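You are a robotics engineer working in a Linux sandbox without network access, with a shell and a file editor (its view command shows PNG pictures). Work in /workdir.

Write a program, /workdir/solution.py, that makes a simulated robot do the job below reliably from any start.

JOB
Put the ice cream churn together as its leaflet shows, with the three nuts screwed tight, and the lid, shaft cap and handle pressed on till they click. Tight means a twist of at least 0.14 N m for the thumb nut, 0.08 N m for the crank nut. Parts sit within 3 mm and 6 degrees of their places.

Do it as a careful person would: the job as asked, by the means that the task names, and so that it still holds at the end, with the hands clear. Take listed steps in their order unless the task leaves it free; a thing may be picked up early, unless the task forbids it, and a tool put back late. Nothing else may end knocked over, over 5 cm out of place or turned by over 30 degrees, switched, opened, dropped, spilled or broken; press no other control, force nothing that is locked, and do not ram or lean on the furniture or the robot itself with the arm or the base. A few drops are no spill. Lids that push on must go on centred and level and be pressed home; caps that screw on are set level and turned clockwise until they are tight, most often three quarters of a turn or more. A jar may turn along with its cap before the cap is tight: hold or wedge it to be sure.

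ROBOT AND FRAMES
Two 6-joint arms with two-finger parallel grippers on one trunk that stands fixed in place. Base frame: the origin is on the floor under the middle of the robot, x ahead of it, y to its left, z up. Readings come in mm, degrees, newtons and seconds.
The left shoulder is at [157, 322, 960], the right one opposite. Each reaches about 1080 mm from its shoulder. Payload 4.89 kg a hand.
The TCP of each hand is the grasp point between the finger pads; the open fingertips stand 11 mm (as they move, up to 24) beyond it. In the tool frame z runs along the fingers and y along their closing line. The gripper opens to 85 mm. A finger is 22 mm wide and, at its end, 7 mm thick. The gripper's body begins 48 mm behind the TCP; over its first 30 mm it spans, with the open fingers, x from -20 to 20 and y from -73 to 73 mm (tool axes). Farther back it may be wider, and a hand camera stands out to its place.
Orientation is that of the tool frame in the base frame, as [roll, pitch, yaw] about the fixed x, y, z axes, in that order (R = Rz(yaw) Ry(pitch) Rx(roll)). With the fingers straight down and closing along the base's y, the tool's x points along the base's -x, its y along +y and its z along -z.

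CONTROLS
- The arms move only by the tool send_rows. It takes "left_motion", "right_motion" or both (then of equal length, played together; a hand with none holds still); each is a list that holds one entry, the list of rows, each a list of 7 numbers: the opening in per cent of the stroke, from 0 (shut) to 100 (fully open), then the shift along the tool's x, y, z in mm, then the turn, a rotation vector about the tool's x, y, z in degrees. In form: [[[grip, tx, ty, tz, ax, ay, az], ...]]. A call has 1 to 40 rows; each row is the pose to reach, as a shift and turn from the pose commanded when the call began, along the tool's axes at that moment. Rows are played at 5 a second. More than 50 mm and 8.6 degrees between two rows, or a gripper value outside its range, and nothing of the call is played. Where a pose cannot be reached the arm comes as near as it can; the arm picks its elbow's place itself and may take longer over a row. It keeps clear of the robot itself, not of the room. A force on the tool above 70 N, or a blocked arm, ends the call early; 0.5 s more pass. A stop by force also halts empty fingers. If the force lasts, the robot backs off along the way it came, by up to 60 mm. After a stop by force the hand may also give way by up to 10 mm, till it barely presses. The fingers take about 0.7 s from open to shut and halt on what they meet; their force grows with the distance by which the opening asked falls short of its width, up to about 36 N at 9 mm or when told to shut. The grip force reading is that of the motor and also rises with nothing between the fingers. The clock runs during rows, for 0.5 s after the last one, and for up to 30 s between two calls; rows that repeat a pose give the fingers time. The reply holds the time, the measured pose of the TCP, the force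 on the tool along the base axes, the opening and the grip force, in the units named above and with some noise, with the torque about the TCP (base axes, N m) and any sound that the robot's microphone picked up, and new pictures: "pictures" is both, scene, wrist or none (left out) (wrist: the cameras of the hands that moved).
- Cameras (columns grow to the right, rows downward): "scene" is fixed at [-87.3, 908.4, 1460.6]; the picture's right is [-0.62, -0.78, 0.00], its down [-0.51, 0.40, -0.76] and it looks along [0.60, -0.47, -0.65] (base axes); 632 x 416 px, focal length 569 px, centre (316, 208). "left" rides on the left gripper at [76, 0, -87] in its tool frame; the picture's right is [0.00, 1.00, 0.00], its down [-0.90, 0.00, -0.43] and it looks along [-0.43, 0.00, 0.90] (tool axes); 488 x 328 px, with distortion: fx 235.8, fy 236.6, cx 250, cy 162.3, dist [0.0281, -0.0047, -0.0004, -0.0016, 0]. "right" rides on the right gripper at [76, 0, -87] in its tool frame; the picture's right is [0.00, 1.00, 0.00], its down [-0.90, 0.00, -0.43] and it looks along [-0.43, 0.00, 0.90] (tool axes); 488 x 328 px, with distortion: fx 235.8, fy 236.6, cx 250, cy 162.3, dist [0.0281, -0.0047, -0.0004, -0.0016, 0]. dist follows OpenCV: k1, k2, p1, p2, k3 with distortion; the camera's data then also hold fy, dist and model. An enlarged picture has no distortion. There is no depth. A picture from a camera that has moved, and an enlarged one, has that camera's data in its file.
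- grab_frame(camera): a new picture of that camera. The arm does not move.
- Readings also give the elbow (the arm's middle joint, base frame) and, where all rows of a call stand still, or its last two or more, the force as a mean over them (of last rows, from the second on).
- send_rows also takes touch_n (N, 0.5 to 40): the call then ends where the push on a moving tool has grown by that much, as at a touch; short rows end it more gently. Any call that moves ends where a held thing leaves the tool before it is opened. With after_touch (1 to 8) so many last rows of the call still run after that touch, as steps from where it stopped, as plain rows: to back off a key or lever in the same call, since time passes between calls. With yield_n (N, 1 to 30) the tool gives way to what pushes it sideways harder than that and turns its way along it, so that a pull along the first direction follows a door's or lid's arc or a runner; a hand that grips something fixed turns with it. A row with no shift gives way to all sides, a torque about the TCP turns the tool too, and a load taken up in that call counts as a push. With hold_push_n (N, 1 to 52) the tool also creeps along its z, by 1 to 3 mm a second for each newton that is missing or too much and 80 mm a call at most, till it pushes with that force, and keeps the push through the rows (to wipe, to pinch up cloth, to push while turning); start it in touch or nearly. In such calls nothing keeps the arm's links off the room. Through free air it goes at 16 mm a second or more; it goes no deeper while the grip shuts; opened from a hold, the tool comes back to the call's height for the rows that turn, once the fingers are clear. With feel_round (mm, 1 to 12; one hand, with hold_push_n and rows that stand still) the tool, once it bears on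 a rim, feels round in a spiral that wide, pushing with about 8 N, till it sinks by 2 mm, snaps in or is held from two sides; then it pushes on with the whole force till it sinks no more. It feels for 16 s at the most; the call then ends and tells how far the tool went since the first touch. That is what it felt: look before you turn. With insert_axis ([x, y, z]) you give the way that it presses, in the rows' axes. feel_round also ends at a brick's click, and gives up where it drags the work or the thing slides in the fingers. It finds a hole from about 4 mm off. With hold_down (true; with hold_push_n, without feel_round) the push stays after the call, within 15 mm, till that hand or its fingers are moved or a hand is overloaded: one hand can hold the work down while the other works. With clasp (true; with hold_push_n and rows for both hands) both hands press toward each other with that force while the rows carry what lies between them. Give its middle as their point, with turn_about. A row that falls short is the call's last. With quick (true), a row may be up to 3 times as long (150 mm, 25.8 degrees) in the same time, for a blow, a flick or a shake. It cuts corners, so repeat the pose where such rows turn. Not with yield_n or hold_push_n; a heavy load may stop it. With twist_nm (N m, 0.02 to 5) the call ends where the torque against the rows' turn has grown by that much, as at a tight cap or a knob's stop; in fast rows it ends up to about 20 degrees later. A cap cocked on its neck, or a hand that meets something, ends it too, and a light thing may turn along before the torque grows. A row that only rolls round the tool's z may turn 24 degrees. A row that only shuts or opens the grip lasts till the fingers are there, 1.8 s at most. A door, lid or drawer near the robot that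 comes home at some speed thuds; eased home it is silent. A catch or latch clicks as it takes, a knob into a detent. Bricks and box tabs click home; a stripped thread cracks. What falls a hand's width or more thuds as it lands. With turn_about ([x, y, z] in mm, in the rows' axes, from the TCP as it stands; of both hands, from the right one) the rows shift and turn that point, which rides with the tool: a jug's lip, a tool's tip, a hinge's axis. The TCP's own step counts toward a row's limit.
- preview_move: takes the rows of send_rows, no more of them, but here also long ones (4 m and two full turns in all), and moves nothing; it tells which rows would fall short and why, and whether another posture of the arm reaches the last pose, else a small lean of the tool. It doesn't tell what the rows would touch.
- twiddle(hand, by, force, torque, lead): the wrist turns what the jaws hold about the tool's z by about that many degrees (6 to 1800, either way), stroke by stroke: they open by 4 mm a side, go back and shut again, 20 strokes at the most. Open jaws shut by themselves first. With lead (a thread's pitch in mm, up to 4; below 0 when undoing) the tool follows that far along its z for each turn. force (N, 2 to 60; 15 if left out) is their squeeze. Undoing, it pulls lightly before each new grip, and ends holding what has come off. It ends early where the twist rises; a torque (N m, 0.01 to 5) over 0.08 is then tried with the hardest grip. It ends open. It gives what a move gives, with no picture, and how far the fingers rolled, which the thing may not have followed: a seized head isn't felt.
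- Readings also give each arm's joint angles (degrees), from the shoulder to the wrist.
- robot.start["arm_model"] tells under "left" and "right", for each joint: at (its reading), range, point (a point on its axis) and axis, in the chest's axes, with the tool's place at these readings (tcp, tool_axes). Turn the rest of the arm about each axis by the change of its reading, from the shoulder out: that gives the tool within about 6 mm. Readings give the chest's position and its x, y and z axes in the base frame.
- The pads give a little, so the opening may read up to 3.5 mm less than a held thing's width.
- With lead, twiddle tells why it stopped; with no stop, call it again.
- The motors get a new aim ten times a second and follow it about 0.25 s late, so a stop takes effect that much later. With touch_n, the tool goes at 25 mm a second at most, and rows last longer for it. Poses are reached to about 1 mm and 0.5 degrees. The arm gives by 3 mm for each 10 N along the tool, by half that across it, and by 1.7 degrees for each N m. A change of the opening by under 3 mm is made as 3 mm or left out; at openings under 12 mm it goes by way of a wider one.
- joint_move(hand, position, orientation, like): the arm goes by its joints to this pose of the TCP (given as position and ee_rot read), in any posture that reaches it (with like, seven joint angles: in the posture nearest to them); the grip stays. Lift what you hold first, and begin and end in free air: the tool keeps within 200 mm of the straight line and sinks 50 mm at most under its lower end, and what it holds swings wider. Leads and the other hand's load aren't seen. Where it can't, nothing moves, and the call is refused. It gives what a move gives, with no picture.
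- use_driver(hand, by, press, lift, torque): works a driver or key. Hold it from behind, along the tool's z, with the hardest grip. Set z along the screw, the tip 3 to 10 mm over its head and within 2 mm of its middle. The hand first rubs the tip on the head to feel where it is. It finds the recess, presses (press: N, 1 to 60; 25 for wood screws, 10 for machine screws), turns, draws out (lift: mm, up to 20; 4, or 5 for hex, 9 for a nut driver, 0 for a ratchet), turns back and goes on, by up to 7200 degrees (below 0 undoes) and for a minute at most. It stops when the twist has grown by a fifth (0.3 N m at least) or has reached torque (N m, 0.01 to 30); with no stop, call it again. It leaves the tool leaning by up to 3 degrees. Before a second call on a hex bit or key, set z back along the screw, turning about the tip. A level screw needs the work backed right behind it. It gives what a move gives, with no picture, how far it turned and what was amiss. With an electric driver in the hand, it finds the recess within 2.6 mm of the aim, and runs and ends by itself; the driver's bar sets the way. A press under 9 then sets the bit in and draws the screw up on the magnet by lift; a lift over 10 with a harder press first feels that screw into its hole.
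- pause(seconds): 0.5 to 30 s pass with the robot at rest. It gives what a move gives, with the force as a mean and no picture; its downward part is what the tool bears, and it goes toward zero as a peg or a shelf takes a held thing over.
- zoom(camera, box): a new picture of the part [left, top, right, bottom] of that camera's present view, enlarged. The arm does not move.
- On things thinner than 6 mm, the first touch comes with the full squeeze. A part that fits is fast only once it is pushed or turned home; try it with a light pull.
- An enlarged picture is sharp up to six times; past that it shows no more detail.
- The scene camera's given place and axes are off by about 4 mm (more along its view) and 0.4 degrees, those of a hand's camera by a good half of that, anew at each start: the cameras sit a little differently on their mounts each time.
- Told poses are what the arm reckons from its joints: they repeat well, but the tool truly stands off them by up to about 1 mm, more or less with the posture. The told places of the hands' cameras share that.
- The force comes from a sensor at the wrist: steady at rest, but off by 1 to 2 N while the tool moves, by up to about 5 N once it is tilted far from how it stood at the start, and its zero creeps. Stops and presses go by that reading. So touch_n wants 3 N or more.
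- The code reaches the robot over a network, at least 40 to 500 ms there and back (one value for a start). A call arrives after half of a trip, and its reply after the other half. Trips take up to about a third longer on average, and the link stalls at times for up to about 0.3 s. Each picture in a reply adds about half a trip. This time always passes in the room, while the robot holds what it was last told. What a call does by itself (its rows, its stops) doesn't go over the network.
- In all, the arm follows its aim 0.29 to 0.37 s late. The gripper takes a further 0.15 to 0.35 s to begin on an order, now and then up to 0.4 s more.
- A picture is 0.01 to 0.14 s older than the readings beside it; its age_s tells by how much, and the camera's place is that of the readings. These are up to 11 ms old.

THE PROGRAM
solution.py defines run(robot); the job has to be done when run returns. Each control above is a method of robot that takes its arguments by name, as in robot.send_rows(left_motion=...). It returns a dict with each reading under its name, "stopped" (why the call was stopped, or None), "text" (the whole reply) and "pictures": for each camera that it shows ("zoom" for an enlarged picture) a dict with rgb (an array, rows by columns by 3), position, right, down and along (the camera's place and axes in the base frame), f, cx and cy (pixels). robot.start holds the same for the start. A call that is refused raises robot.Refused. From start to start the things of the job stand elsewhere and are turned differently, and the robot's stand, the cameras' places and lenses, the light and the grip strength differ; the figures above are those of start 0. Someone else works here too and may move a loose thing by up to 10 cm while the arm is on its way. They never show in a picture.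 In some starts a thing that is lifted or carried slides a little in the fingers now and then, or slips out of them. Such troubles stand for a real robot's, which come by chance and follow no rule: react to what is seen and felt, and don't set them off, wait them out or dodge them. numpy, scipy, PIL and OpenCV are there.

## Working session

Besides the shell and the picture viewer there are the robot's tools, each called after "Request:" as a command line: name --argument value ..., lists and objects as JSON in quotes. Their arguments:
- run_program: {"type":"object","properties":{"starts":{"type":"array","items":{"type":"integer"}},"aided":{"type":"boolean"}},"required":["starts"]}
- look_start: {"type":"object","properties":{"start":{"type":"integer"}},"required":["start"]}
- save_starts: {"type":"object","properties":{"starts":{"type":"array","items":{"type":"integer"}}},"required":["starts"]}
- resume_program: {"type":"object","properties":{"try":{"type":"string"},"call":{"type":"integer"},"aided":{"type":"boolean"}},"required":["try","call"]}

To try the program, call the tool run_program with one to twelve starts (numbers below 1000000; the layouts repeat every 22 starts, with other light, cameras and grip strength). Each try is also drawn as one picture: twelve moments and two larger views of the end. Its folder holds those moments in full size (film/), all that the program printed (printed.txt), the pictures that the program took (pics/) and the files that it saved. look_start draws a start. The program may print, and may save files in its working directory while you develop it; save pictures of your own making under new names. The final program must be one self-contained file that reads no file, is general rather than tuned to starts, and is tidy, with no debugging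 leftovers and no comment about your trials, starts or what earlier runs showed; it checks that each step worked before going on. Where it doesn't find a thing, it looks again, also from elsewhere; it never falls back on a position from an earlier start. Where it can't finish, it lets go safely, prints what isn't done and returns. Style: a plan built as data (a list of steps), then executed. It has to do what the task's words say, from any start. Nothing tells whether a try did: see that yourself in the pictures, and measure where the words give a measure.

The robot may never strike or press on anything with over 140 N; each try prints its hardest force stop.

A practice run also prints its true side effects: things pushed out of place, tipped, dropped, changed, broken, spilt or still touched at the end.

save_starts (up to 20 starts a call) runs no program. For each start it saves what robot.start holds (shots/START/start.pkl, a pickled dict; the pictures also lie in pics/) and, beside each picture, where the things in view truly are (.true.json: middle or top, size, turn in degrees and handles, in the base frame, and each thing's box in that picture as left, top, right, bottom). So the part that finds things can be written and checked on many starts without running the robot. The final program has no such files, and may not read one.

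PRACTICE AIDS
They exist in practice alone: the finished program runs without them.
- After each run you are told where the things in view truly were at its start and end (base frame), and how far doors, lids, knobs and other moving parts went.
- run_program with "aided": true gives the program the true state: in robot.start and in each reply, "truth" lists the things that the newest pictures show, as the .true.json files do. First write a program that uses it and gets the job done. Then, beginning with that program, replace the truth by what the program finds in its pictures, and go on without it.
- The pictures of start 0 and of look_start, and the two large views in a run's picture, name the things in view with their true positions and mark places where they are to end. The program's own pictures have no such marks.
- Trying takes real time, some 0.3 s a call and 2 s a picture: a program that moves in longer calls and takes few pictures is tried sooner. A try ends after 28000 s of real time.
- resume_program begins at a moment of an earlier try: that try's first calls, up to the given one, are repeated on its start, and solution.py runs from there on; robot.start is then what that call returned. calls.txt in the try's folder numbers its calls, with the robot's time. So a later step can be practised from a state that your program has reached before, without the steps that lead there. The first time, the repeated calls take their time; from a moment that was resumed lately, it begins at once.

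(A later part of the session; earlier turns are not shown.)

```bash
cd /workdir; ls -la . dev; wc -l dev/*.py; cat dev/vis.py
```

```text
.:
total 72
drwxr-xr-x  8 agent agent  4096 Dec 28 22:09 .
drwxr-xr-x 22 root  root   4096 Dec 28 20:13 ..
drwxr-xr-x  2 agent agent  4096 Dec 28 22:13 dev
drwxr-xr-x  2 agent agent  4096 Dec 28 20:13 pics
drwxr-xr-x 29 agent agent  4096 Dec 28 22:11 runs
drwxr-xr-x 42 agent agent  4096 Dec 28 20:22 shots
-rw-r--r--  1 agent agent 34812 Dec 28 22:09 solution.py
drwxr-xr-x  3 agent agent  4096 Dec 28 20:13 start0
drwxr-xr-x  2 agent agent  4096 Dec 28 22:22 tmp

dev:
total 112
drwxr-xr-x 2 agent agent  4096 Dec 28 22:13 .
drwxr-xr-x 8 agent agent  4096 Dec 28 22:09 ..
-rw-r--r-- 1 agent agent 12224 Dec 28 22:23 arm.py
-rw-r--r-- 1 agent agent  4653 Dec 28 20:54 base0.py
-rw-r--r-- 1 agent agent  1019 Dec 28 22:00 bundle.py
-rw-r--r-- 1 agent agent   698 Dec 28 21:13 dbg.py
-rw-r--r-- 1 agent agent  1022 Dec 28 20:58 e1.py
-rw-r--r-- 1 agent agent  2712 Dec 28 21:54 e2.py
-rw-r--r-- 1 agent agent  8346 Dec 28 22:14 find.py
-rw-r--r-- 1 agent agent   936 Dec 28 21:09 fitdims.py
-rw-r--r-- 1 agent agent   863 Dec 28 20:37 mont.py
-rw-r--r-- 1 agent agent  1415 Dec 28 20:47 ortho.py
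-rw-r--r-- 1 agent agent  5480 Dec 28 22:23 parts.py
-rw-r--r-- 1 agent agent  4229 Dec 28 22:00 shapes.py
-rw-r--r-- 1 agent agent   486 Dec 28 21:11 t_table.py
-rw-r--r-- 1 agent agent  1777 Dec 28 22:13 tools.py
-rw-r--r-- 1 agent agent 19585 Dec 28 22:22 vis.py
  230 dev/arm.py
   84 dev/base0.py
   21 dev/bundle.py
    7 dev/dbg.py
   13 dev/e1.py
   47 dev/e2.py
  165 dev/find.py
   15 dev/fitdims.py
   20 dev/mont.py
   23 dev/ortho.py
  107 dev/parts.py
   28 dev/shapes.py
    9 dev/t_table.py
   29 dev/tools.py
  428 dev/vis.py
 1226 total
"""Assembles the ice cream churn: finds each part with the hand camera, takes it, seats it and checks it."""
from typing import NamedTuple

import cv2
import numpy as np
from scipy.spatial.transform import Rotation

UP = np.array([0.0, 0.0, 1.0])


def turn(axis, degrees):
    return Rotation.from_euler(axis, degrees, degrees=True).as_matrix()


def rotvec(matrix):
    return Rotation.from_matrix(matrix).as_rotvec(degrees=True)


def from_rotvec(degrees):
    return Rotation.from_rotvec(degrees, degrees=True).as_matrix()


def heading(degrees):
    return np.array([np.cos(np.radians(degrees)), np.sin(np.radians(degrees)), 0.0])


def bearing(vector):
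    return float(np.degrees(np.arctan2(vector[1], vector[0])))


def wrap(degrees, period=360.0):
    return (degrees + period / 2) % period - period / 2


def unit(vector):
    return vector / np.maximum(np.linalg.norm(vector, axis=-1, keepdims=True), 1e-9)


class Pose:
    """A rigid placement: position p (mm) and axes R."""

    def __init__(self, p=(0, 0, 0), R=None):
        self.p = np.array(p, float)
        self.R = np.eye(3) if R is None else np.array(R, float)

    def __matmul__(self, other):
        return Pose(self.p + self.R @ other.p, self.R @ other.R)

    def __call__(self, points):
        return np.asarray(points, float) @ self.R.T + self.p

    def inv(self):
        return Pose(-self.R.T @ self.p, self.R.T)

    def shifted(self, shift):
        return Pose(self.p + shift, self.R)

    @property
    def yaw(self):
        return bearing(self.R[:, 0])

    @property
    def tilt(self):
        return float(np.degrees(np.arccos(np.clip(self.R[2, 2], -1, 1))))


def upright(p, yaw=0.0):
    return Pose(p, turn("z", yaw))


def swung(pose, centre, degrees):
    """The pose turned about the vertical through centre."""
    return upright(centre, degrees) @ Pose(-np.asarray(centre)) @ pose


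def blend(a, b, share):
    return Pose(a.p + (b.p - a.p) * share, from_rotvec(rotvec(b.R @ a.R.T) * share) @ a.R)


def apart(a, b):
    """The distance in mm and the angle in degrees between two poses."""
    return np.linalg.norm(a.p - b.p), np.linalg.norm(rotvec(a.R @ b.R.T))


def level(vector):
    return np.array([vector[0], vector[1], 0.0])


def ball(centre, radius):
    return np.asarray(centre) + radius * np.vstack([np.eye(3), -np.eye(3)])


# ---------------------------------------------------------------- shapes

class Solid:
    """A cone frustum (outline None) or tapered prism along z; a hole if hollow."""

    def __init__(self, z0, z1, r0, r1=None, outline=None, at=(0, 0), hollow=False):
        self.z0, self.z1, self.r0, self.r1 = z0, z1, r0, r0 if r1 is None else r1
        self.at, self.hollow, self.outline = np.array(at, float), hollow, outline
        self.reach = max(self.r0, self.r1)
        if outline is not None:
            angles = np.arctan2(outline[:, 1], outline[:, 0])
            self.outline, self.angles = outline[np.argsort(angles)], np.sort(angles)
            sides = np.roll(self.outline, -1, 0) - self.outline
            self.normals = unit(np.c_[sides[:, 1], -sides[:, 0]])
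            self.offsets = (self.normals * self.outline).sum(1)
            self.reach *= np.linalg.norm(outline, axis=1).max()

    def holds(self, points, margin):
        """Which points lie deeper than margin inside."""
        x, y, z = points[:, 0] - self.at[0], points[:, 1] - self.at[1], points[:, 2]
        reach = self.reach - margin
        inside = (z > self.z0 + margin) & (z < self.z1 - margin) & (x * x + y * y < reach * reach)
        near = np.flatnonzero(inside)
        x, y = x[near], y[near]
        size = self.r0 + (self.r1 - self.r0) * (z[near] - self.z0) / (self.z1 - self.z0)
        if self.outline is None:
            inside[near] = np.hypot(x, y) < size - margin
        else:
            side = np.searchsorted(self.angles, np.arctan2(y, x)) - 1
            out = self.normals[side, 0] * x + self.normals[side, 1] * y
            inside[near] = out < self.offsets[side] * size - margin
        return inside

    def corners(self):
        """Points whose convex hull is close to the solid's."""
        ring = self.outline if self.outline is not None else np.array([heading(a)[:2] for a in range(0, 360, 20)])
        return np.vstack([np.c_[self.at + ring * r, np.full(len(ring), z)]
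                          for z, r in ((self.z0, self.r0), (self.z1, self.r1))])

    def edges(self, eye, pitch):
        """Points and tangents on the edges and on the outline as seen from eye."""
        centre = np.append(self.at, 0.0)
        lines, points, tangents = [], [], []
        if self.outline is None:
            for z, r in ((self.z0, self.r0), (self.z1, self.r1)):
                a = np.linspace(0, 2 * np.pi, max(12, int(2 * np.pi * r / pitch)), endpoint=False)
                points.append(centre + np.c_[r * np.cos(a), r * np.sin(a), np.full(len(a), z)])
                tangents.append(np.c_[-np.sin(a), np.cos(a), np.zeros(len(a))])
            to_eye = eye - centre
            slope = (self.r1 - self.r0) / (self.z1 - self.z0)
            cosine = (self.r0 + slope * (to_eye[2] - self.z0)) / max(np.hypot(*to_eye[:2]), 1e-6)
            if abs(cosine) < 0.98 and not self.hollow:
                for sign in (-1, 1):
                    out = heading(bearing(to_eye) + sign * np.degrees(np.arccos(cosine)))
                    lines.append((out * self.r0 + UP * self.z0, out * self.r1 + UP * self.z1))
        else:
            low, high = (np.c_[self.outline * r, np.full(len(self.outline), z)]
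                         for z, r in ((self.z0, self.r0), (self.z1, self.r1)))
            lines = [*zip(low, np.roll(low, -1, 0)), *zip(high, np.roll(high, -1, 0)), *zip(low, high)]
        for a, b in lines:
            length = np.linalg.norm(b - a)
            count = int(length / pitch + 0.5)
            if count:
                points.append(centre + a + np.outer((np.arange(count) + 0.5) / count, b - a))
                tangents.append(np.tile((b - a) / length, (count, 1)))
        return points, tangents


def hexagon(phase=0.0):
    """Corners of a hexagon that is 1 across its flats."""
    return np.array([heading(phase + 60 * k)[:2] for k in range(6)]) / np.sqrt(3)


def block(x0, x1, half_y, z0, z1, yaw=0.0):
    half_x, spin = (x1 - x0) / 2, turn("z", yaw)[:2, :2]
    corners = np.array([[1, 1], [-1, 1], [-1, -1], [1, -1]]) * [half_x, half_y]
    return Solid(z0, z1, 1.0, outline=corners @ spin.T, at=spin @ [x0 + half_x, 0])


def cogs(count, flank):
    """Outline of a gear from its tooth flank, given as (radius, half width) pairs."""
    tooth = np.array([(r, -w) for r, w in flank] + [(r, w) for r, w in flank[::-1]])
    return np.vstack([tooth @ turn("z", 360 * k / count)[:2, :2].T for k in range(count)])


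def lathe(*profile, at=(0, 0)):
    """Frusta through the (height, radius) pairs."""
    return [Solid(z0, z1, r0, r1, at=at) for (z0, r0), (z1, r1) in zip(profile, profile[1:]) if z1 > z0]


class Shape:
    """Solids and holes, applied in their order. period is the turn about z that repeats it."""

    def __init__(self, solids, period=0.0):
        self.solids, self.period = solids, period
        self.hulls = [solid.corners() for solid in solids if not solid.hollow]
        self.corners = np.vstack(self.hulls)
        self.height = self.corners[:, 2].max()
        self.centre = (self.corners.min(0) + self.corners.max(0)) / 2 * [period == 360, period == 360, 1]
        self.size = np.linalg.norm(self.corners - self.centre, axis=1).max()

    def holds(self, points, margin=0.15):
        inside = np.zeros(len(points), bool)
        for solid in self.solids:
            if solid.hollow:
                inside &= ~solid.holds(points, -margin)
            else:
                inside |= solid.holds(points, margin) | (
                    solid.holds(points + UP * 2 * margin, margin) & self.under(solid, points, margin))
        return inside

    def under(self, solid, points, margin):
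        return points[:, 2] > solid.z0 - margin * (1 if solid.z0 > 0 else -1)

    def hides(self, points, eye):
        """Which points this shape covers from eye (all in the shape's frame)."""
        rays = unit(eye - points)
        middle = ((self.centre - points) * rays).sum(1)
        miss = ((self.centre - points) ** 2).sum(1) - middle ** 2
        half = np.sqrt(np.maximum(self.size ** 2 - miss, 0))
        near, far = np.maximum(middle - half, 0.5), middle + half
        hidden = np.zeros(len(points), bool)
        crossing = np.flatnonzero(far > near)
        if len(crossing):
            steps = np.linspace(0, 1, 60) ** 1.3
            reach = near[crossing, None] + (far - near)[crossing, None] * steps
            probes = points[crossing, None] + rays[crossing, None] * reach[..., None]
            hidden[crossing] = self.holds(probes.reshape(-1, 3)).reshape(reach.shape).any(1)
        return hidden

    def edges(self, eye, pitch):
        found = [solid.edges(eye, pitch) for solid in self.solids]
        points = np.vstack([p for part, _ in found for p in part])
        tangents = np.vstack([t for _, part in found for t in part])
        _, keep = np.unique(np.round(points * 4), axis=0, return_index=True)
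        points, tangents = points[keep], tangents[keep]
        seen = self.holds(points, -0.3) & ~self.hides(points, eye)
        return points[seen], tangents[seen]


# ---------------------------------------------------------------- pictures

class View:
    """A picture without distortion and the camera that took it."""

    def __init__(self, picture, mount=None):
        self.rgb = np.asarray(picture["rgb"])
        self.f, self.centre = picture["f"], np.array([picture["cx"], picture["cy"]]) - 0.5
        axes = np.array([picture["right"], picture["down"], picture["along"]]).T
        self.told = Pose(picture["position"], Rotation.from_matrix(axes).as_matrix())
        self.camera = self.told @ (mount or Pose())
        self.height, self.width = self.rgb.shape[:2]
        self.tone = np.log(cv2.GaussianBlur(self.rgb.astype(np.float32), (0, 0), 0.9) + 14)
        self.blockers = []
        self.maps = {}

    def project(self, points):
        local = (points - self.camera.p) @ self.camera.R
        return self.centre + self.f * local[..., :2] / np.maximum(local[..., 2:], 1.0)

    def ray(self, pixels):
        flat = (np.asarray(pixels, float) - self.centre) / self.f
        return unit(np.concatenate([flat, np.ones_like(flat[..., :1])], -1) @ self.camera.R.T)

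    def scale(self, point):
        """mm per pixel at a point."""
        return max((point - self.camera.p) @ self.camera.R[:, 2], 1.0) / self.f

    def within(self, pixels, border=2):
        return ((pixels >= border) & (pixels <= np.array([self.width, self.height]) - 1 - border)).all(-1)

    def sample(self, image, pixels):
        pixels = pixels.astype(np.float32)
        return cv2.remap(image, pixels[..., 0], pixels[..., 1], cv2.INTER_LINEAR, borderMode=cv2.BORDER_REPLICATE)

    def outline(self, shape, pose, spacing, others=()):
        """The shape's edge points in sight (base frame), their pixels and their pixel normals."""
        eye = self.camera.p
        points, tangents = shape.edges(pose.inv()(eye), spacing * self.scale(pose(shape.centre)))
        points, tangents = pose(points), tangents @ pose.R.T
        pixels = self.project(points)
        along = self.project(points + tangents * 0.1) - pixels
        keep = self.within(pixels) & (np.linalg.norm(along, axis=1) * self.scale(pose.p) > 0.03)
        for other, place in (*self.blockers, *others):
            back = place.inv()
            keep[keep] = ~other.hides(back(points[keep]), back(eye))
        along = unit(along[keep])
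        return points[keep], pixels[keep], np.c_[-along[:, 1], along[:, 0]]

    def cover(self, shape, pose):
        """A mask of the pixels that the shape covers."""
        mask = np.zeros((self.height, self.width), np.uint8)
        for hull in shape.hulls:
            pixels = np.clip(self.project(pose(hull)), -2000, 2000)
            cv2.fillConvexPoly(mask, cv2.convexHull(np.rint(pixels * 8).astype(np.int32)), 1, shift=3)
        return mask

    def edge_offsets(self, pixels, normals, span):
        """For each point the offset along its normal of the likeliest edge, and that edge's strength."""
        steps = np.arange(-span - 2, span + 3.0)
        line = pixels[:, None] + normals[:, None] * steps[None, :, None]
        beside = normals[:, None, ::-1] * [1.5, -1.5]
        tone = sum(self.sample(self.tone, line + k * beside) for k in (-1, 0, 1)) / 3
        slope = np.linalg.norm(tone[:, 2:] - tone[:, :-2], axis=2)
        before, here, after = slope[:, :-2], slope[:, 1:-1], slope[:, 2:]
        peaks = np.where((here >= before) & (here > after), here / (here + EDGE), 0)
        best = np.argmax(peaks * np.exp(-(steps[2:-2] / span) ** 2), axis=1)
        rows = np.arange(len(best))
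        a, b, c = before[rows, best], here[rows, best], after[rows, best]
        offsets = steps[2:-2][best] + np.clip(0.5 * (a - c) / np.minimum(a - 2 * b + c, -1e-6), -1, 1)
        return offsets, np.clip(2.5 * peaks[rows, best] - 0.6, 0, 1)

    def edge_maps(self, blur):
        """Edge strength for 8 directions of the normal, spread by blur pixels."""
        if blur not in self.maps:
            gx, gy = (cv2.Sobel(self.tone, cv2.CV_32F, *order, scale=0.25) for order in ((1, 0), (0, 1)))
            xx, xy, yy = (gx * gx).sum(2), (gx * gy).sum(2), (gy * gy).sum(2)
            full = np.sqrt(xx + yy) + 1e-6
            crisp = np.maximum(full - 0.8 * cv2.GaussianBlur(full, (0, 0), 3), 0)
            strength = np.clip(2.5 * crisp / (crisp + 0.5 * EDGE) - 0.6, 0, 1)
            disc = cv2.getStructuringElement(cv2.MORPH_ELLIPSE, (2 * blur + 1, 2 * blur + 1))
            maps = []
            for angle in np.arange(8) * np.pi / 8:
                c, s = np.cos(angle), np.sin(angle)
                share = (xx * c * c + 2 * xy * c * s + yy * s * s) / full ** 2
                wide = cv2.dilate((strength * share ** 4).astype(np.float32), disc)
                maps.append(cv2.GaussianBlur(wide, (0, 0), 0.5 * blur + 0.3))
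            maps = np.array(maps)
            self.maps[blur] = maps - 0.5 * maps.mean(0)
        return self.maps[blur]


EDGE = 0.12


def edge_terms(view, shape, pose, outline, span):
    """Weighted normal equations of one view: rows for the shape's pose and for the camera's."""
    points = pose(outline[0])
    pixels, normals = view.project(points), outline[1]
    offsets, strength = view.edge_offsets(pixels, normals, span)
    local = (points - view.camera.p) @ view.camera.R
    slope = np.c_[normals, -(normals * local[:, :2]).sum(1) / local[:, 2]] * view.f / local[:, 2:]
    world = slope @ view.camera.R.T
    by_pose = np.c_[world, np.radians(np.cross(points - pose.p, world))]
    by_camera = -np.c_[slope, np.radians(np.cross(local, slope))]
    weights = strength / (1 + (offsets / (0.3 * span + 0.2)) ** 2) ** 2
    return by_pose, by_camera, offsets, weights, strength


def local_outline(view, shape, pose, others=(), spacing=5):
    points, _, normals = view.outline(shape, pose, spacing, others)
    return pose.inv()(points), normals


def nudged(pose, step):
    return Pose(pose.p + step[:3], from_rotvec(step[3:]) @ pose.R)


def fit(shape, pose, views, spread, others=(), spans=(6, 4, 2), axes=np.eye(3), prior=None):
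    """Draw the shape onto the edges in the views. spread: how far it may go (3 mm, 3 degrees) along axes.

    Returns the pose and the share of its edges that the pictures confirm."""
    prior = prior or pose
    both = np.kron(np.eye(2), axes)
    stiffness = both @ np.diag(1 / np.square(np.array(spread, float))) @ both.T
    quality = 0.0
    for span in spans:
        outlines = [(view, local_outline(view, shape, pose, others)) for view in views]
        outlines = [(view, outline) for view, outline in outlines if len(outline[0]) > 8]
        if not outlines:
            return pose, 0.0
        for _ in range(4):
            hessian = stiffness.copy()
            gradient = stiffness @ np.r_[prior.p - pose.p, rotvec(prior.R @ pose.R.T)]
            matches = []
            for view, outline in outlines:
                rows, _, offsets, weights, strength = edge_terms(view, shape, pose, outline, span)
                hessian += (rows.T * weights) @ rows * 0.25
                gradient += (rows.T * weights) @ offsets * 0.25
                matches.append(strength * (np.abs(offsets) < 1.3))
            pose = nudged(pose, np.linalg.solve(hessian, gradient))
            quality = float(np.concatenate(matches).mean())
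    return pose, quality


def search(shape, poses, views, shifts, step, others=()):
    """The best of the poses under any of the shifts, by how many edges it meets."""
    best = (-1.0, poses[0])
    for pose in poses:
        total, count = np.zeros(len(shifts)), 0
        for view in views:
            scale = view.scale(pose(shape.centre))
            blur = int(np.clip(round(0.5 * step / scale), 1, 6))
            points, pixels, normals = view.outline(shape, pose, max(3, shape.size / scale / 12), others)
            if len(points) < 6:
                continue
            maps = view.edge_maps(blur)
            bins = np.round(np.arctan2(normals[:, 1], normals[:, 0]) * 8 / np.pi).astype(int) % 8
            spots = np.rint(view.project(points[None] + shifts[:, None])).astype(int)
            total += maps[bins, spots[..., 1].clip(0, view.height - 1), spots[..., 0].clip(0, view.width - 1)].sum(1)
            count += len(points)
        if count and total.max() / count > best[0]:
            best = (total.max() / count, pose.shifted(shifts[np.argmax(total)]))
    return best[1], best[0]


def disc_of(radius, step, axes=np.eye(3)):
    line = np.arange(-int(radius / step), int(radius / step) + 1) * step
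    grid = np.array([(x, y) for x in line for y in line if np.hypot(x, y) <= radius])
    return grid @ axes[:, :2].T


def calibrate(shape, pose, views):
    """How the camera sits on its mount, from views of one upright thing. Returns the mount and the thing's pose."""
    mount, start, shifts = Pose(), pose, []
    for view in views:
        view.camera = view.told
        seen, _ = search(shape, [pose], [view], disc_of(10, 1), 1.5)
        shifts.append(pose.p - fit(shape, seen, [view], (5, 5, 3, 0.01, 0.01, 3))[0].p)
    shifts = np.array(shifts)
    stiffness = 1 / np.square(np.r_[2.5, 2.5, 2.5, 0.3, 0.3, 0.3, 9, 9, 0.3, 0.01, 0.01, 5, np.full(shifts.size, 0.15)])
    for span in (4, 4, 3, 3, 2, 2):
        hessian = np.diag(stiffness)
        gradient = -stiffness * np.r_[mount.p, rotvec(mount.R), pose.p - start.p, rotvec(pose.R @ start.R.T), shifts.ravel()]
        for k, view in enumerate(views):
            view.camera = (view.told @ mount).shifted(shifts[k])
            by_pose, by_camera, offsets, weights, _ = edge_terms(view, shape, pose, local_outline(view, shape, pose), span)
            rows, own = np.c_[by_camera, by_pose, -by_pose[:, :3]], np.r_[0:12, 12 + 3 * k:15 + 3 * k]
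            hessian[np.ix_(own, own)] += (rows.T * weights) @ rows * 0.25
            gradient[own] += (rows.T * weights) @ offsets * 0.25
        step = np.linalg.solve(hessian, gradient)
        mount, pose = mount @ Pose(step[:3], from_rotvec(step[3:6])), nudged(pose, step[6:12])
        shifts = shifts + step[12:].reshape(-1, 3)
    for view in views:
        view.camera = view.told @ mount
    return mount, pose, float(np.abs(shifts).max())
```

```bash
cd /workdir; cat dev/parts.py; cat dev/find.py
```

```text
# ---------------------------------------------------------------- the parts

def tub_shape():
    posts = [solid for x in (-76, 76)
             for solid in lathe((88, 7.9), (138, 7.9), (138, 3.9), (158.5, 3.9), (160, 2.9), at=(x, 0))]
    lugs = [block(60, 84, 9, 72.5, 88, yaw) for yaw in (0, 180)]
    return Shape([Solid(0, 99.8, 57.6, 62.8), Solid(12, 99.8, 50.8, 54.8, hollow=True), Solid(12, 21.5, 42.2),
                  Solid(12, 21.5, 38.5, hollow=True), *posts, *lugs], 180)


def dasher_shape():
    bars = ((26.1, 31.7, 0, 88), (4, 26.1, 1, 8), (4, 26.1, 40.6, 48), (4, 26.1, 80.6, 88))
    return Shape([Solid(0, 132, 5.05), Solid(132, 147.6, 8.6, outline=hexagon()),
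                  Solid(147.6, 149.2, 8.6, 6.2, outline=hexagon()),
                  *[block(x0, x1, 2.05, z0, z1, yaw) for yaw in (0, 120, 240) for x0, x1, z0, z1 in bars]], 120)


def bridge_shape():
    holes = [Solid(0, 9.4, r, at=(x, 0), hollow=True) for x, r in ((-76, 4.5), (0, 5.5), (76, 4.5))]
    pin = lathe((9.4, 4.45), (50.1, 4.45), (50.1, 2.75), (58.1, 2.75), (59.5, 1.9), at=(35, 0))
    return Shape([block(-89, 89, 17.05, 0, 9.4), *holes, *pin], 360)


def small_gear_shape():
    return Shape([Solid(0, 9.9, 1, outline=cogs(10, [(9.55, 2.25), (12.65, 1.55), (14.7, 0.7)])),
                  Solid(9.9, 25.9, 9.45), Solid(25.9, 38.3, 15, outline=hexagon()),
                  Solid(38.3, 39.9, 15, 12.45, outline=hexagon()), Solid(0, 39.9, 4.75, hollow=True)], 180)


def crank_shape():
    return Shape([Solid(0, 13.9, 14), block(11.5, 60, 6.9, 0, 8), Solid(0, 13.9, 15.6, outline=hexagon(30), hollow=True),
                  *lathe((0, 9.9), (8.7, 9.9), (8.7, 4), (25.9, 4), (26.8, 3), at=(66, 0))], 360)


SHAPES = {
    "tub": tub_shape(),
    "canister": Shape([Solid(0, 107.8, 35.9), Solid(4, 107.8, 32.9, hollow=True)]),
    "dasher": dasher_shape(),
    "lid": Shape([*lathe((0, 39.85), (10.6, 39.85), (10.6, 12.9), (22.7, 12.9)), Solid(0, 22.7, 5.6, hollow=True)]),
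    "bridge": bridge_shape(),
    "thumb nut": Shape([Solid(0, 13.8, 10.27), Solid(0, 13.8, 4.35, hollow=True)]),
    "large gear": Shape([Solid(0, 9.9, 1, outline=cogs(18, [(19.6, 2.25), (22.45, 1.65), (24.7, 0.7)])),
                         Solid(0, 9.9, 9, outline=hexagon(30), hollow=True)], 60),
    "shaft cap": Shape(lathe((0, 9.96), (10.6, 9.96), (13.75, 7.03))),
    "small gear": small_gear_shape(),
    "crank": crank_shape(),
    "crank nut": Shape(lathe((0, 10.93), (10.9, 10.93), (15.9, 5.92))),
    "handle": Shape([*lathe((0, 9.95), (19.9, 13), (29.9, 13), (36.8, 7.92)), Solid(0, 18, 4.2, hollow=True)]),
}

# Tint against the table's (see hues), and the range of brightness against the surroundings.
STEEL = (-0.11, -0.01)
LOOKS = {
    "tub": ((-0.44, -0.26), (-3, 1)), "bridge": ((-1.0, -0.01), (-3, 1)), "lid": ((0.33, 0.5), (-3, 1)),
    "large gear": ((-0.29, -0.7), (-1, 1)), "small gear": ((0.49, -0.4), (-3, 1)), "handle": ((-0.35, -0.31), (-1, 1)),
    "thumb nut": ((-0.27, -0.46), (-3, 1)), "canister": (STEEL, (-3, 1)), "dasher": (STEEL, (-0.5, 2)),
    "shaft cap": ((-0.09, 0.035), (-3, -0.3)), "crank": (STEEL, (-0.6, 2)), "crank nut": (STEEL, (-0.35, 2)),
}

# The ways that a part can rest on the table, the usual one first, as (tilt, turn about its own axis).
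RESTS = {
    "tub": [(0, 0)], "canister": [(0, 0), (90, 0), (180, 0)], "dasher": [(0, 0), (90, 180)],
    "lid": [(0, 0), (180, 0)], "bridge": [(0, 0), (90, 90), (90, -90), (107, 90), (107, -90)],
    "thumb nut": [(0, 0), (90, 0)], "large gear": [(0, 0), (90, 10)], "shaft cap": [(0, 0), (90, 0), (180, 0)],
    "small gear": [(0, 0), (102, 18), (102, 90), (180, 0)], "crank": [(0, 0), (169, 0), (98, 90), (98, -90)],
    "crank nut": [(0, 0), (90, 0), (180, 0), (135, 0)], "handle": [(81.3, 0), (0, 0), (180, 0)],
}


class Grip(NamedTuple):
    """Where the fingers close on a part."""
    height: float  # of the middle of the contact, over the part's foot
    depth: float  # how far the fingertips pass that middle
    width: float
    lines: tuple = tuple(range(0, 360, 15))  # the bearings of the closing line in the part's frame
    aside: float = 0.0  # from the part's axis, along the closing line


GRIPS = {
    "tub": Grip(90, 8, 8, aside=58.5), "canister": Grip(99, 9, 71.8), "dasher": Grip(122, 10, 10),
    "lid": Grip(18, 5.5, 25.8), "bridge": Grip(6, 4, 34, (90, 270)), "thumb nut": Grip(8, 4, 20.5),
    "large gear": Grip(6, 4, 48.7, tuple(range(10, 360, 20))), "shaft cap": Grip(7, 4.5, 19.9),
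    "small gear": Grip(32, 5, 15, tuple(range(30, 360, 60))), "crank": Grip(8, 5.5, 28, (90, 270)),
    "crank nut": Grip(7, 4, 21.9), "handle": Grip(25, 8, 26),
}


class Part:
    """One thing of the kit: its model and what is known of its place."""

    def __init__(self, name):
        self.name, self.kind = name, name.replace("first ", "").replace("second ", "")
        self.shape, self.grip, (self.tint, self.shade) = SHAPES[self.kind], GRIPS[self.kind], LOOKS[self.kind]
        self.rests = [self.resting(turn("y", tilt) @ turn("z", spin)) for tilt, spin in RESTS[self.kind]]
        self.pose, self.mounted = None, False

    def resting(self, R):
        """The pose with these axes that stands on the origin, centred."""
        corners = self.shape.corners @ R.T
        middle = (corners.min(0) + corners.max(0)) / 2
        return Pose([-middle[0], -middle[1], -corners[:, 2].min()], R)

    @property
    def middle(self):
        return self.pose(self.shape.centre)

# ---------------------------------------------------------------- finding things

TABLE_Z = 740.0
TABLE = Shape([block(-300, 300, 380, 0, 18)], 180)
LEAFLET = Shape([block(0, 3, 210, 0, 304)], 360)
LEAFLET_ON_TABLE = Pose([90, 0, 0], turn("y", 30))


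def plain_view(picture, mount=None):
    """A View of any picture, with the lens's distortion taken out."""
    if "dist" in picture:
        lens = np.array([[picture["f"], 0, picture["cx"] - 0.5], [0, picture["fy"], picture["cy"] - 0.5], [0, 0, 1]])
        ideal = lens.copy()
        ideal[1, 1] = picture["f"]
        picture = dict(picture, rgb=cv2.undistort(np.asarray(picture["rgb"]), lens, np.array(picture["dist"]), None, ideal))
    return View(picture, mount)


def hues(tone):
    """Green over red, blue over green and brightness, all as logarithms."""
    return tone[..., 1] - tone[..., 0], tone[..., 2] - tone[..., 1], tone.mean(-1)


def find_table(views):
    """The table top's pose: its middle, with x pointing away from the robot."""
    step = 8.0
    x, y = np.meshgrid(np.arange(-200, 1700, step), np.arange(-1200, 1500, step), indexing="ij")
    grid = np.stack([x, y, np.full_like(x, TABLE_Z)], -1)
    votes = np.zeros(x.shape, np.float32)
    for view in views:
        pixels = view.project(grid)
        green, blue, light = hues(view.sample(view.tone, pixels))
        top = (green > 0.03) & (green - blue > 0.07) & (green < 0.42) & (blue < 0.09) & (light > 4.4)
        wood = (green < -0.17) & (blue < -0.2) & (light > 4.0)
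        votes += view.within(pixels) * (top - 0.7 * wood)
    best = (-np.inf, None)
    middle = ((votes.shape[1] - 1) / 2, (votes.shape[0] - 1) / 2)
    for yaw in np.arange(-90, 90, 1.5):
        spin = cv2.getRotationMatrix2D(middle, -yaw, 1.0)
        sums = cv2.boxFilter(cv2.warpAffine(votes, spin, votes.shape[::-1]), -1, (95, 75))
        if sums.max() > best[0]:
            row, column = np.unravel_index(sums.argmax(), sums.shape)
            column, row = cv2.invertAffineTransform(spin) @ [column, row, 1]
            best = (sums.max(), upright([x[0, 0] + row * step, y[0, 0] + column * step, TABLE_Z], yaw))
    return best[1]


def table_hue(views, table):
    """The hues of the bare table top."""
    front = table(np.array([[(x, y, 0.0) for x in range(-280, 60, 12)] for y in range(-360, 361, 12)]))
    found = [np.stack(hues(view.sample(view.tone, pixels)), -1)[view.within(pixels)]
             for view in views for pixels in [view.project(front)]]
    return np.median(np.vstack(found), 0)


def likeness(view, tint, hue):
    """For each pixel, from 0 to 1, how well it has this tint against the table's hue."""
    if tint not in view.maps:
        green, blue, _ = hues(view.tone)
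        green, blue, strength = green - hue[0], blue - hue[1], np.hypot(*tint)
        share = (green * tint[0] + blue * tint[1]) / strength ** 2
        aside = (green * tint[1] - blue * tint[0]) / strength
        near = np.exp(-0.5 * (aside / (0.03 + 0.12 * strength * np.abs(share))) ** 2)
        view.maps[tint] = (np.interp(share, (0.3, 0.65, 1.7, 2.4), (0, 1, 1, 0)) * near).astype(np.float32)
    return view.maps[tint]


def hidden_by(view, things):
    """A mask of the pixels that the things or the view's blockers cover."""
    mask = np.zeros((view.height, view.width), np.uint8)
    for shape, pose in (*view.blockers, *things):
        mask |= view.cover(shape, pose)
    return cv2.dilate(mask, np.ones((5, 5), np.uint8))


def best_views(views, point, others, count):
    """The views that show the point, the sharpest first, from different places where there is a choice."""
    ranked = []
    for view in views:
        if view.within(view.project(point), 12) and not any(
                shape.hides(pose.inv()(point[None]), pose.inv()(view.camera.p))[0]
                for shape, pose in (*view.blockers, *others)):
            ranked.append((view.scale(point) * (1.5 - 0.5 * view.within(view.project(point), 50)), view))
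    ranked = [view for _, view in sorted(ranked, key=lambda pair: pair[0])]
    twins = [sum(np.linalg.norm(view.camera.p - other.camera.p) < 20 for other in ranked[:k])
             for k, view in enumerate(ranked)]
    return [ranked[k] for k in np.argsort(twins, kind="stable")[:count]]


def colour_match(part, pose, views, hue, others):
    """How well the part's tint fills its outline in the views and stays inside it, from 0 to 1."""
    inner, outer, shades = [], [], []
    for view in views:
        cover, free = view.cover(part.shape, pose), hidden_by(view, others) == 0
        band = 2 * int(np.clip(5 / view.scale(pose.p), 3, 20)) + 1
        inside = (cover > 0) & free
        around = (cv2.dilate(cover, np.ones((band, band), np.uint8)) > cv2.dilate(cover, np.ones((3, 3)))) & free
        if inside.sum() > 20 and around.sum() > 20:
            like, light = likeness(view, part.tint, hue), view.tone.mean(-1)
            inner.append(like[inside].mean())
            outer.append(like[around].mean())
            shades.append(light[inside].mean() - np.median(light[around]))
    if not inner:
        return 0.0
    fitting = part.shade[0] < np.mean(shades) < part.shade[1]
    return float(np.clip(1.5 * (np.mean(inner) - np.mean(outer)), 0, 1)) * (1.0 if fitting else 0.5)


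def candidates(part, rest, views, table, hue, others, count):
    """Places on the table where the views show the part's tint."""
    step, extent = 3.0, np.ptp(rest(part.shape.corners), axis=0)
    x, y = np.meshgrid(np.arange(-305, 305, step), np.arange(-385, 385, step), indexing="ij")
    grid = table(np.stack([x, y, np.full_like(x, min(0.5 * extent[2], rest(part.shape.corners)[:, 2].mean()))], -1))
    votes, seen = np.zeros(x.shape, np.float32), np.full(x.shape, 0.7, np.float32)
    for view in views:
        pixels, free = view.project(grid), 1 - hidden_by(view, others).astype(np.float32)
        usable = view.within(pixels) * view.sample(free, pixels)
        votes += usable * view.sample(likeness(view, part.tint, hue), pixels)
        seen += usable
    votes = cv2.GaussianBlur(votes / seen, (0, 0), 0.3 * np.sqrt(extent[0] * extent[1]) / step)
    places, least = [], max(0.06, 0.25 * votes.max())
    while len(places) < count and votes.max() > least:
        peak = np.unravel_index(votes.argmax(), votes.shape)
        places.append(table([x[peak], y[peak], 0]))
        votes[np.hypot(x - x[peak], y - y[peak]) < 8 + 0.5 * extent[:2].max()] = 0
    return places


def turns_of(part, rest, step):
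    """The yaws to try for a part that rests this way, so that its far end moves by about step mm."""
    period = part.shape.period if abs(rest.R[2, 2]) > 0.999 else 360
    reach = np.linalg.norm(rest(part.shape.corners)[:, :2], axis=1).max()
    return np.linspace(0, period, max(1, int(np.radians(period) * reach / step + 0.5)), endpoint=False)


def examine(part, rest, place, views, hue, others):
    """The part's best pose near a place on the table, and a score from 0 to 1."""
    shape = part.shape
    views = best_views(views, place + UP * rest(shape.centre)[2], others, 3)
    if not views:
        return None, 0.0
    step = float(np.clip(shape.size / 14, 2, 5))
    poses = [upright(place, yaw) @ rest for yaw in turns_of(part, rest, 2 * step)]
    pose, _ = search(shape, poses, views[:2], disc_of(6 + 0.3 * shape.size, step), 1.5 * step)
    pose, quality = fit(shape, pose, views, (9, 9, 2, 0.01, 0.01, 9 if len(poses) > 1 else 0.01), others, (5, 3))
    return pose, np.sqrt(quality * colour_match(part, pose, views, hue, others))


def find_part(part, rests, views, table, hue, others):
    """The likeliest pose of the part on the table in the views, and its score."""
    best = (None, 0.0)
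    for rest in rests:
        for place in candidates(part, rest, views, table, hue, others, 6):
            best = max(best, examine(part, rest, place, views, hue, others), key=lambda found: found[1])
            if best[1] > 0.8 and len(rests) == 1:
                break
    return best


def find_leaflet(views, table):
    poses = [table @ upright([0, 0, 0], yaw) @ LEAFLET_ON_TABLE for yaw in (-3, -1.5, 0, 1.5, 3)]
    shifts = np.array([(x, y, 0.0) for x in range(-45, 46, 3) for y in range(-90, 91, 3)]) @ table.R.T
    pose, _ = search(LEAFLET, poses, views, shifts, 4)
    return fit(LEAFLET, pose, views, (9, 9, 0.1, 0.01, 0.01, 2))
```

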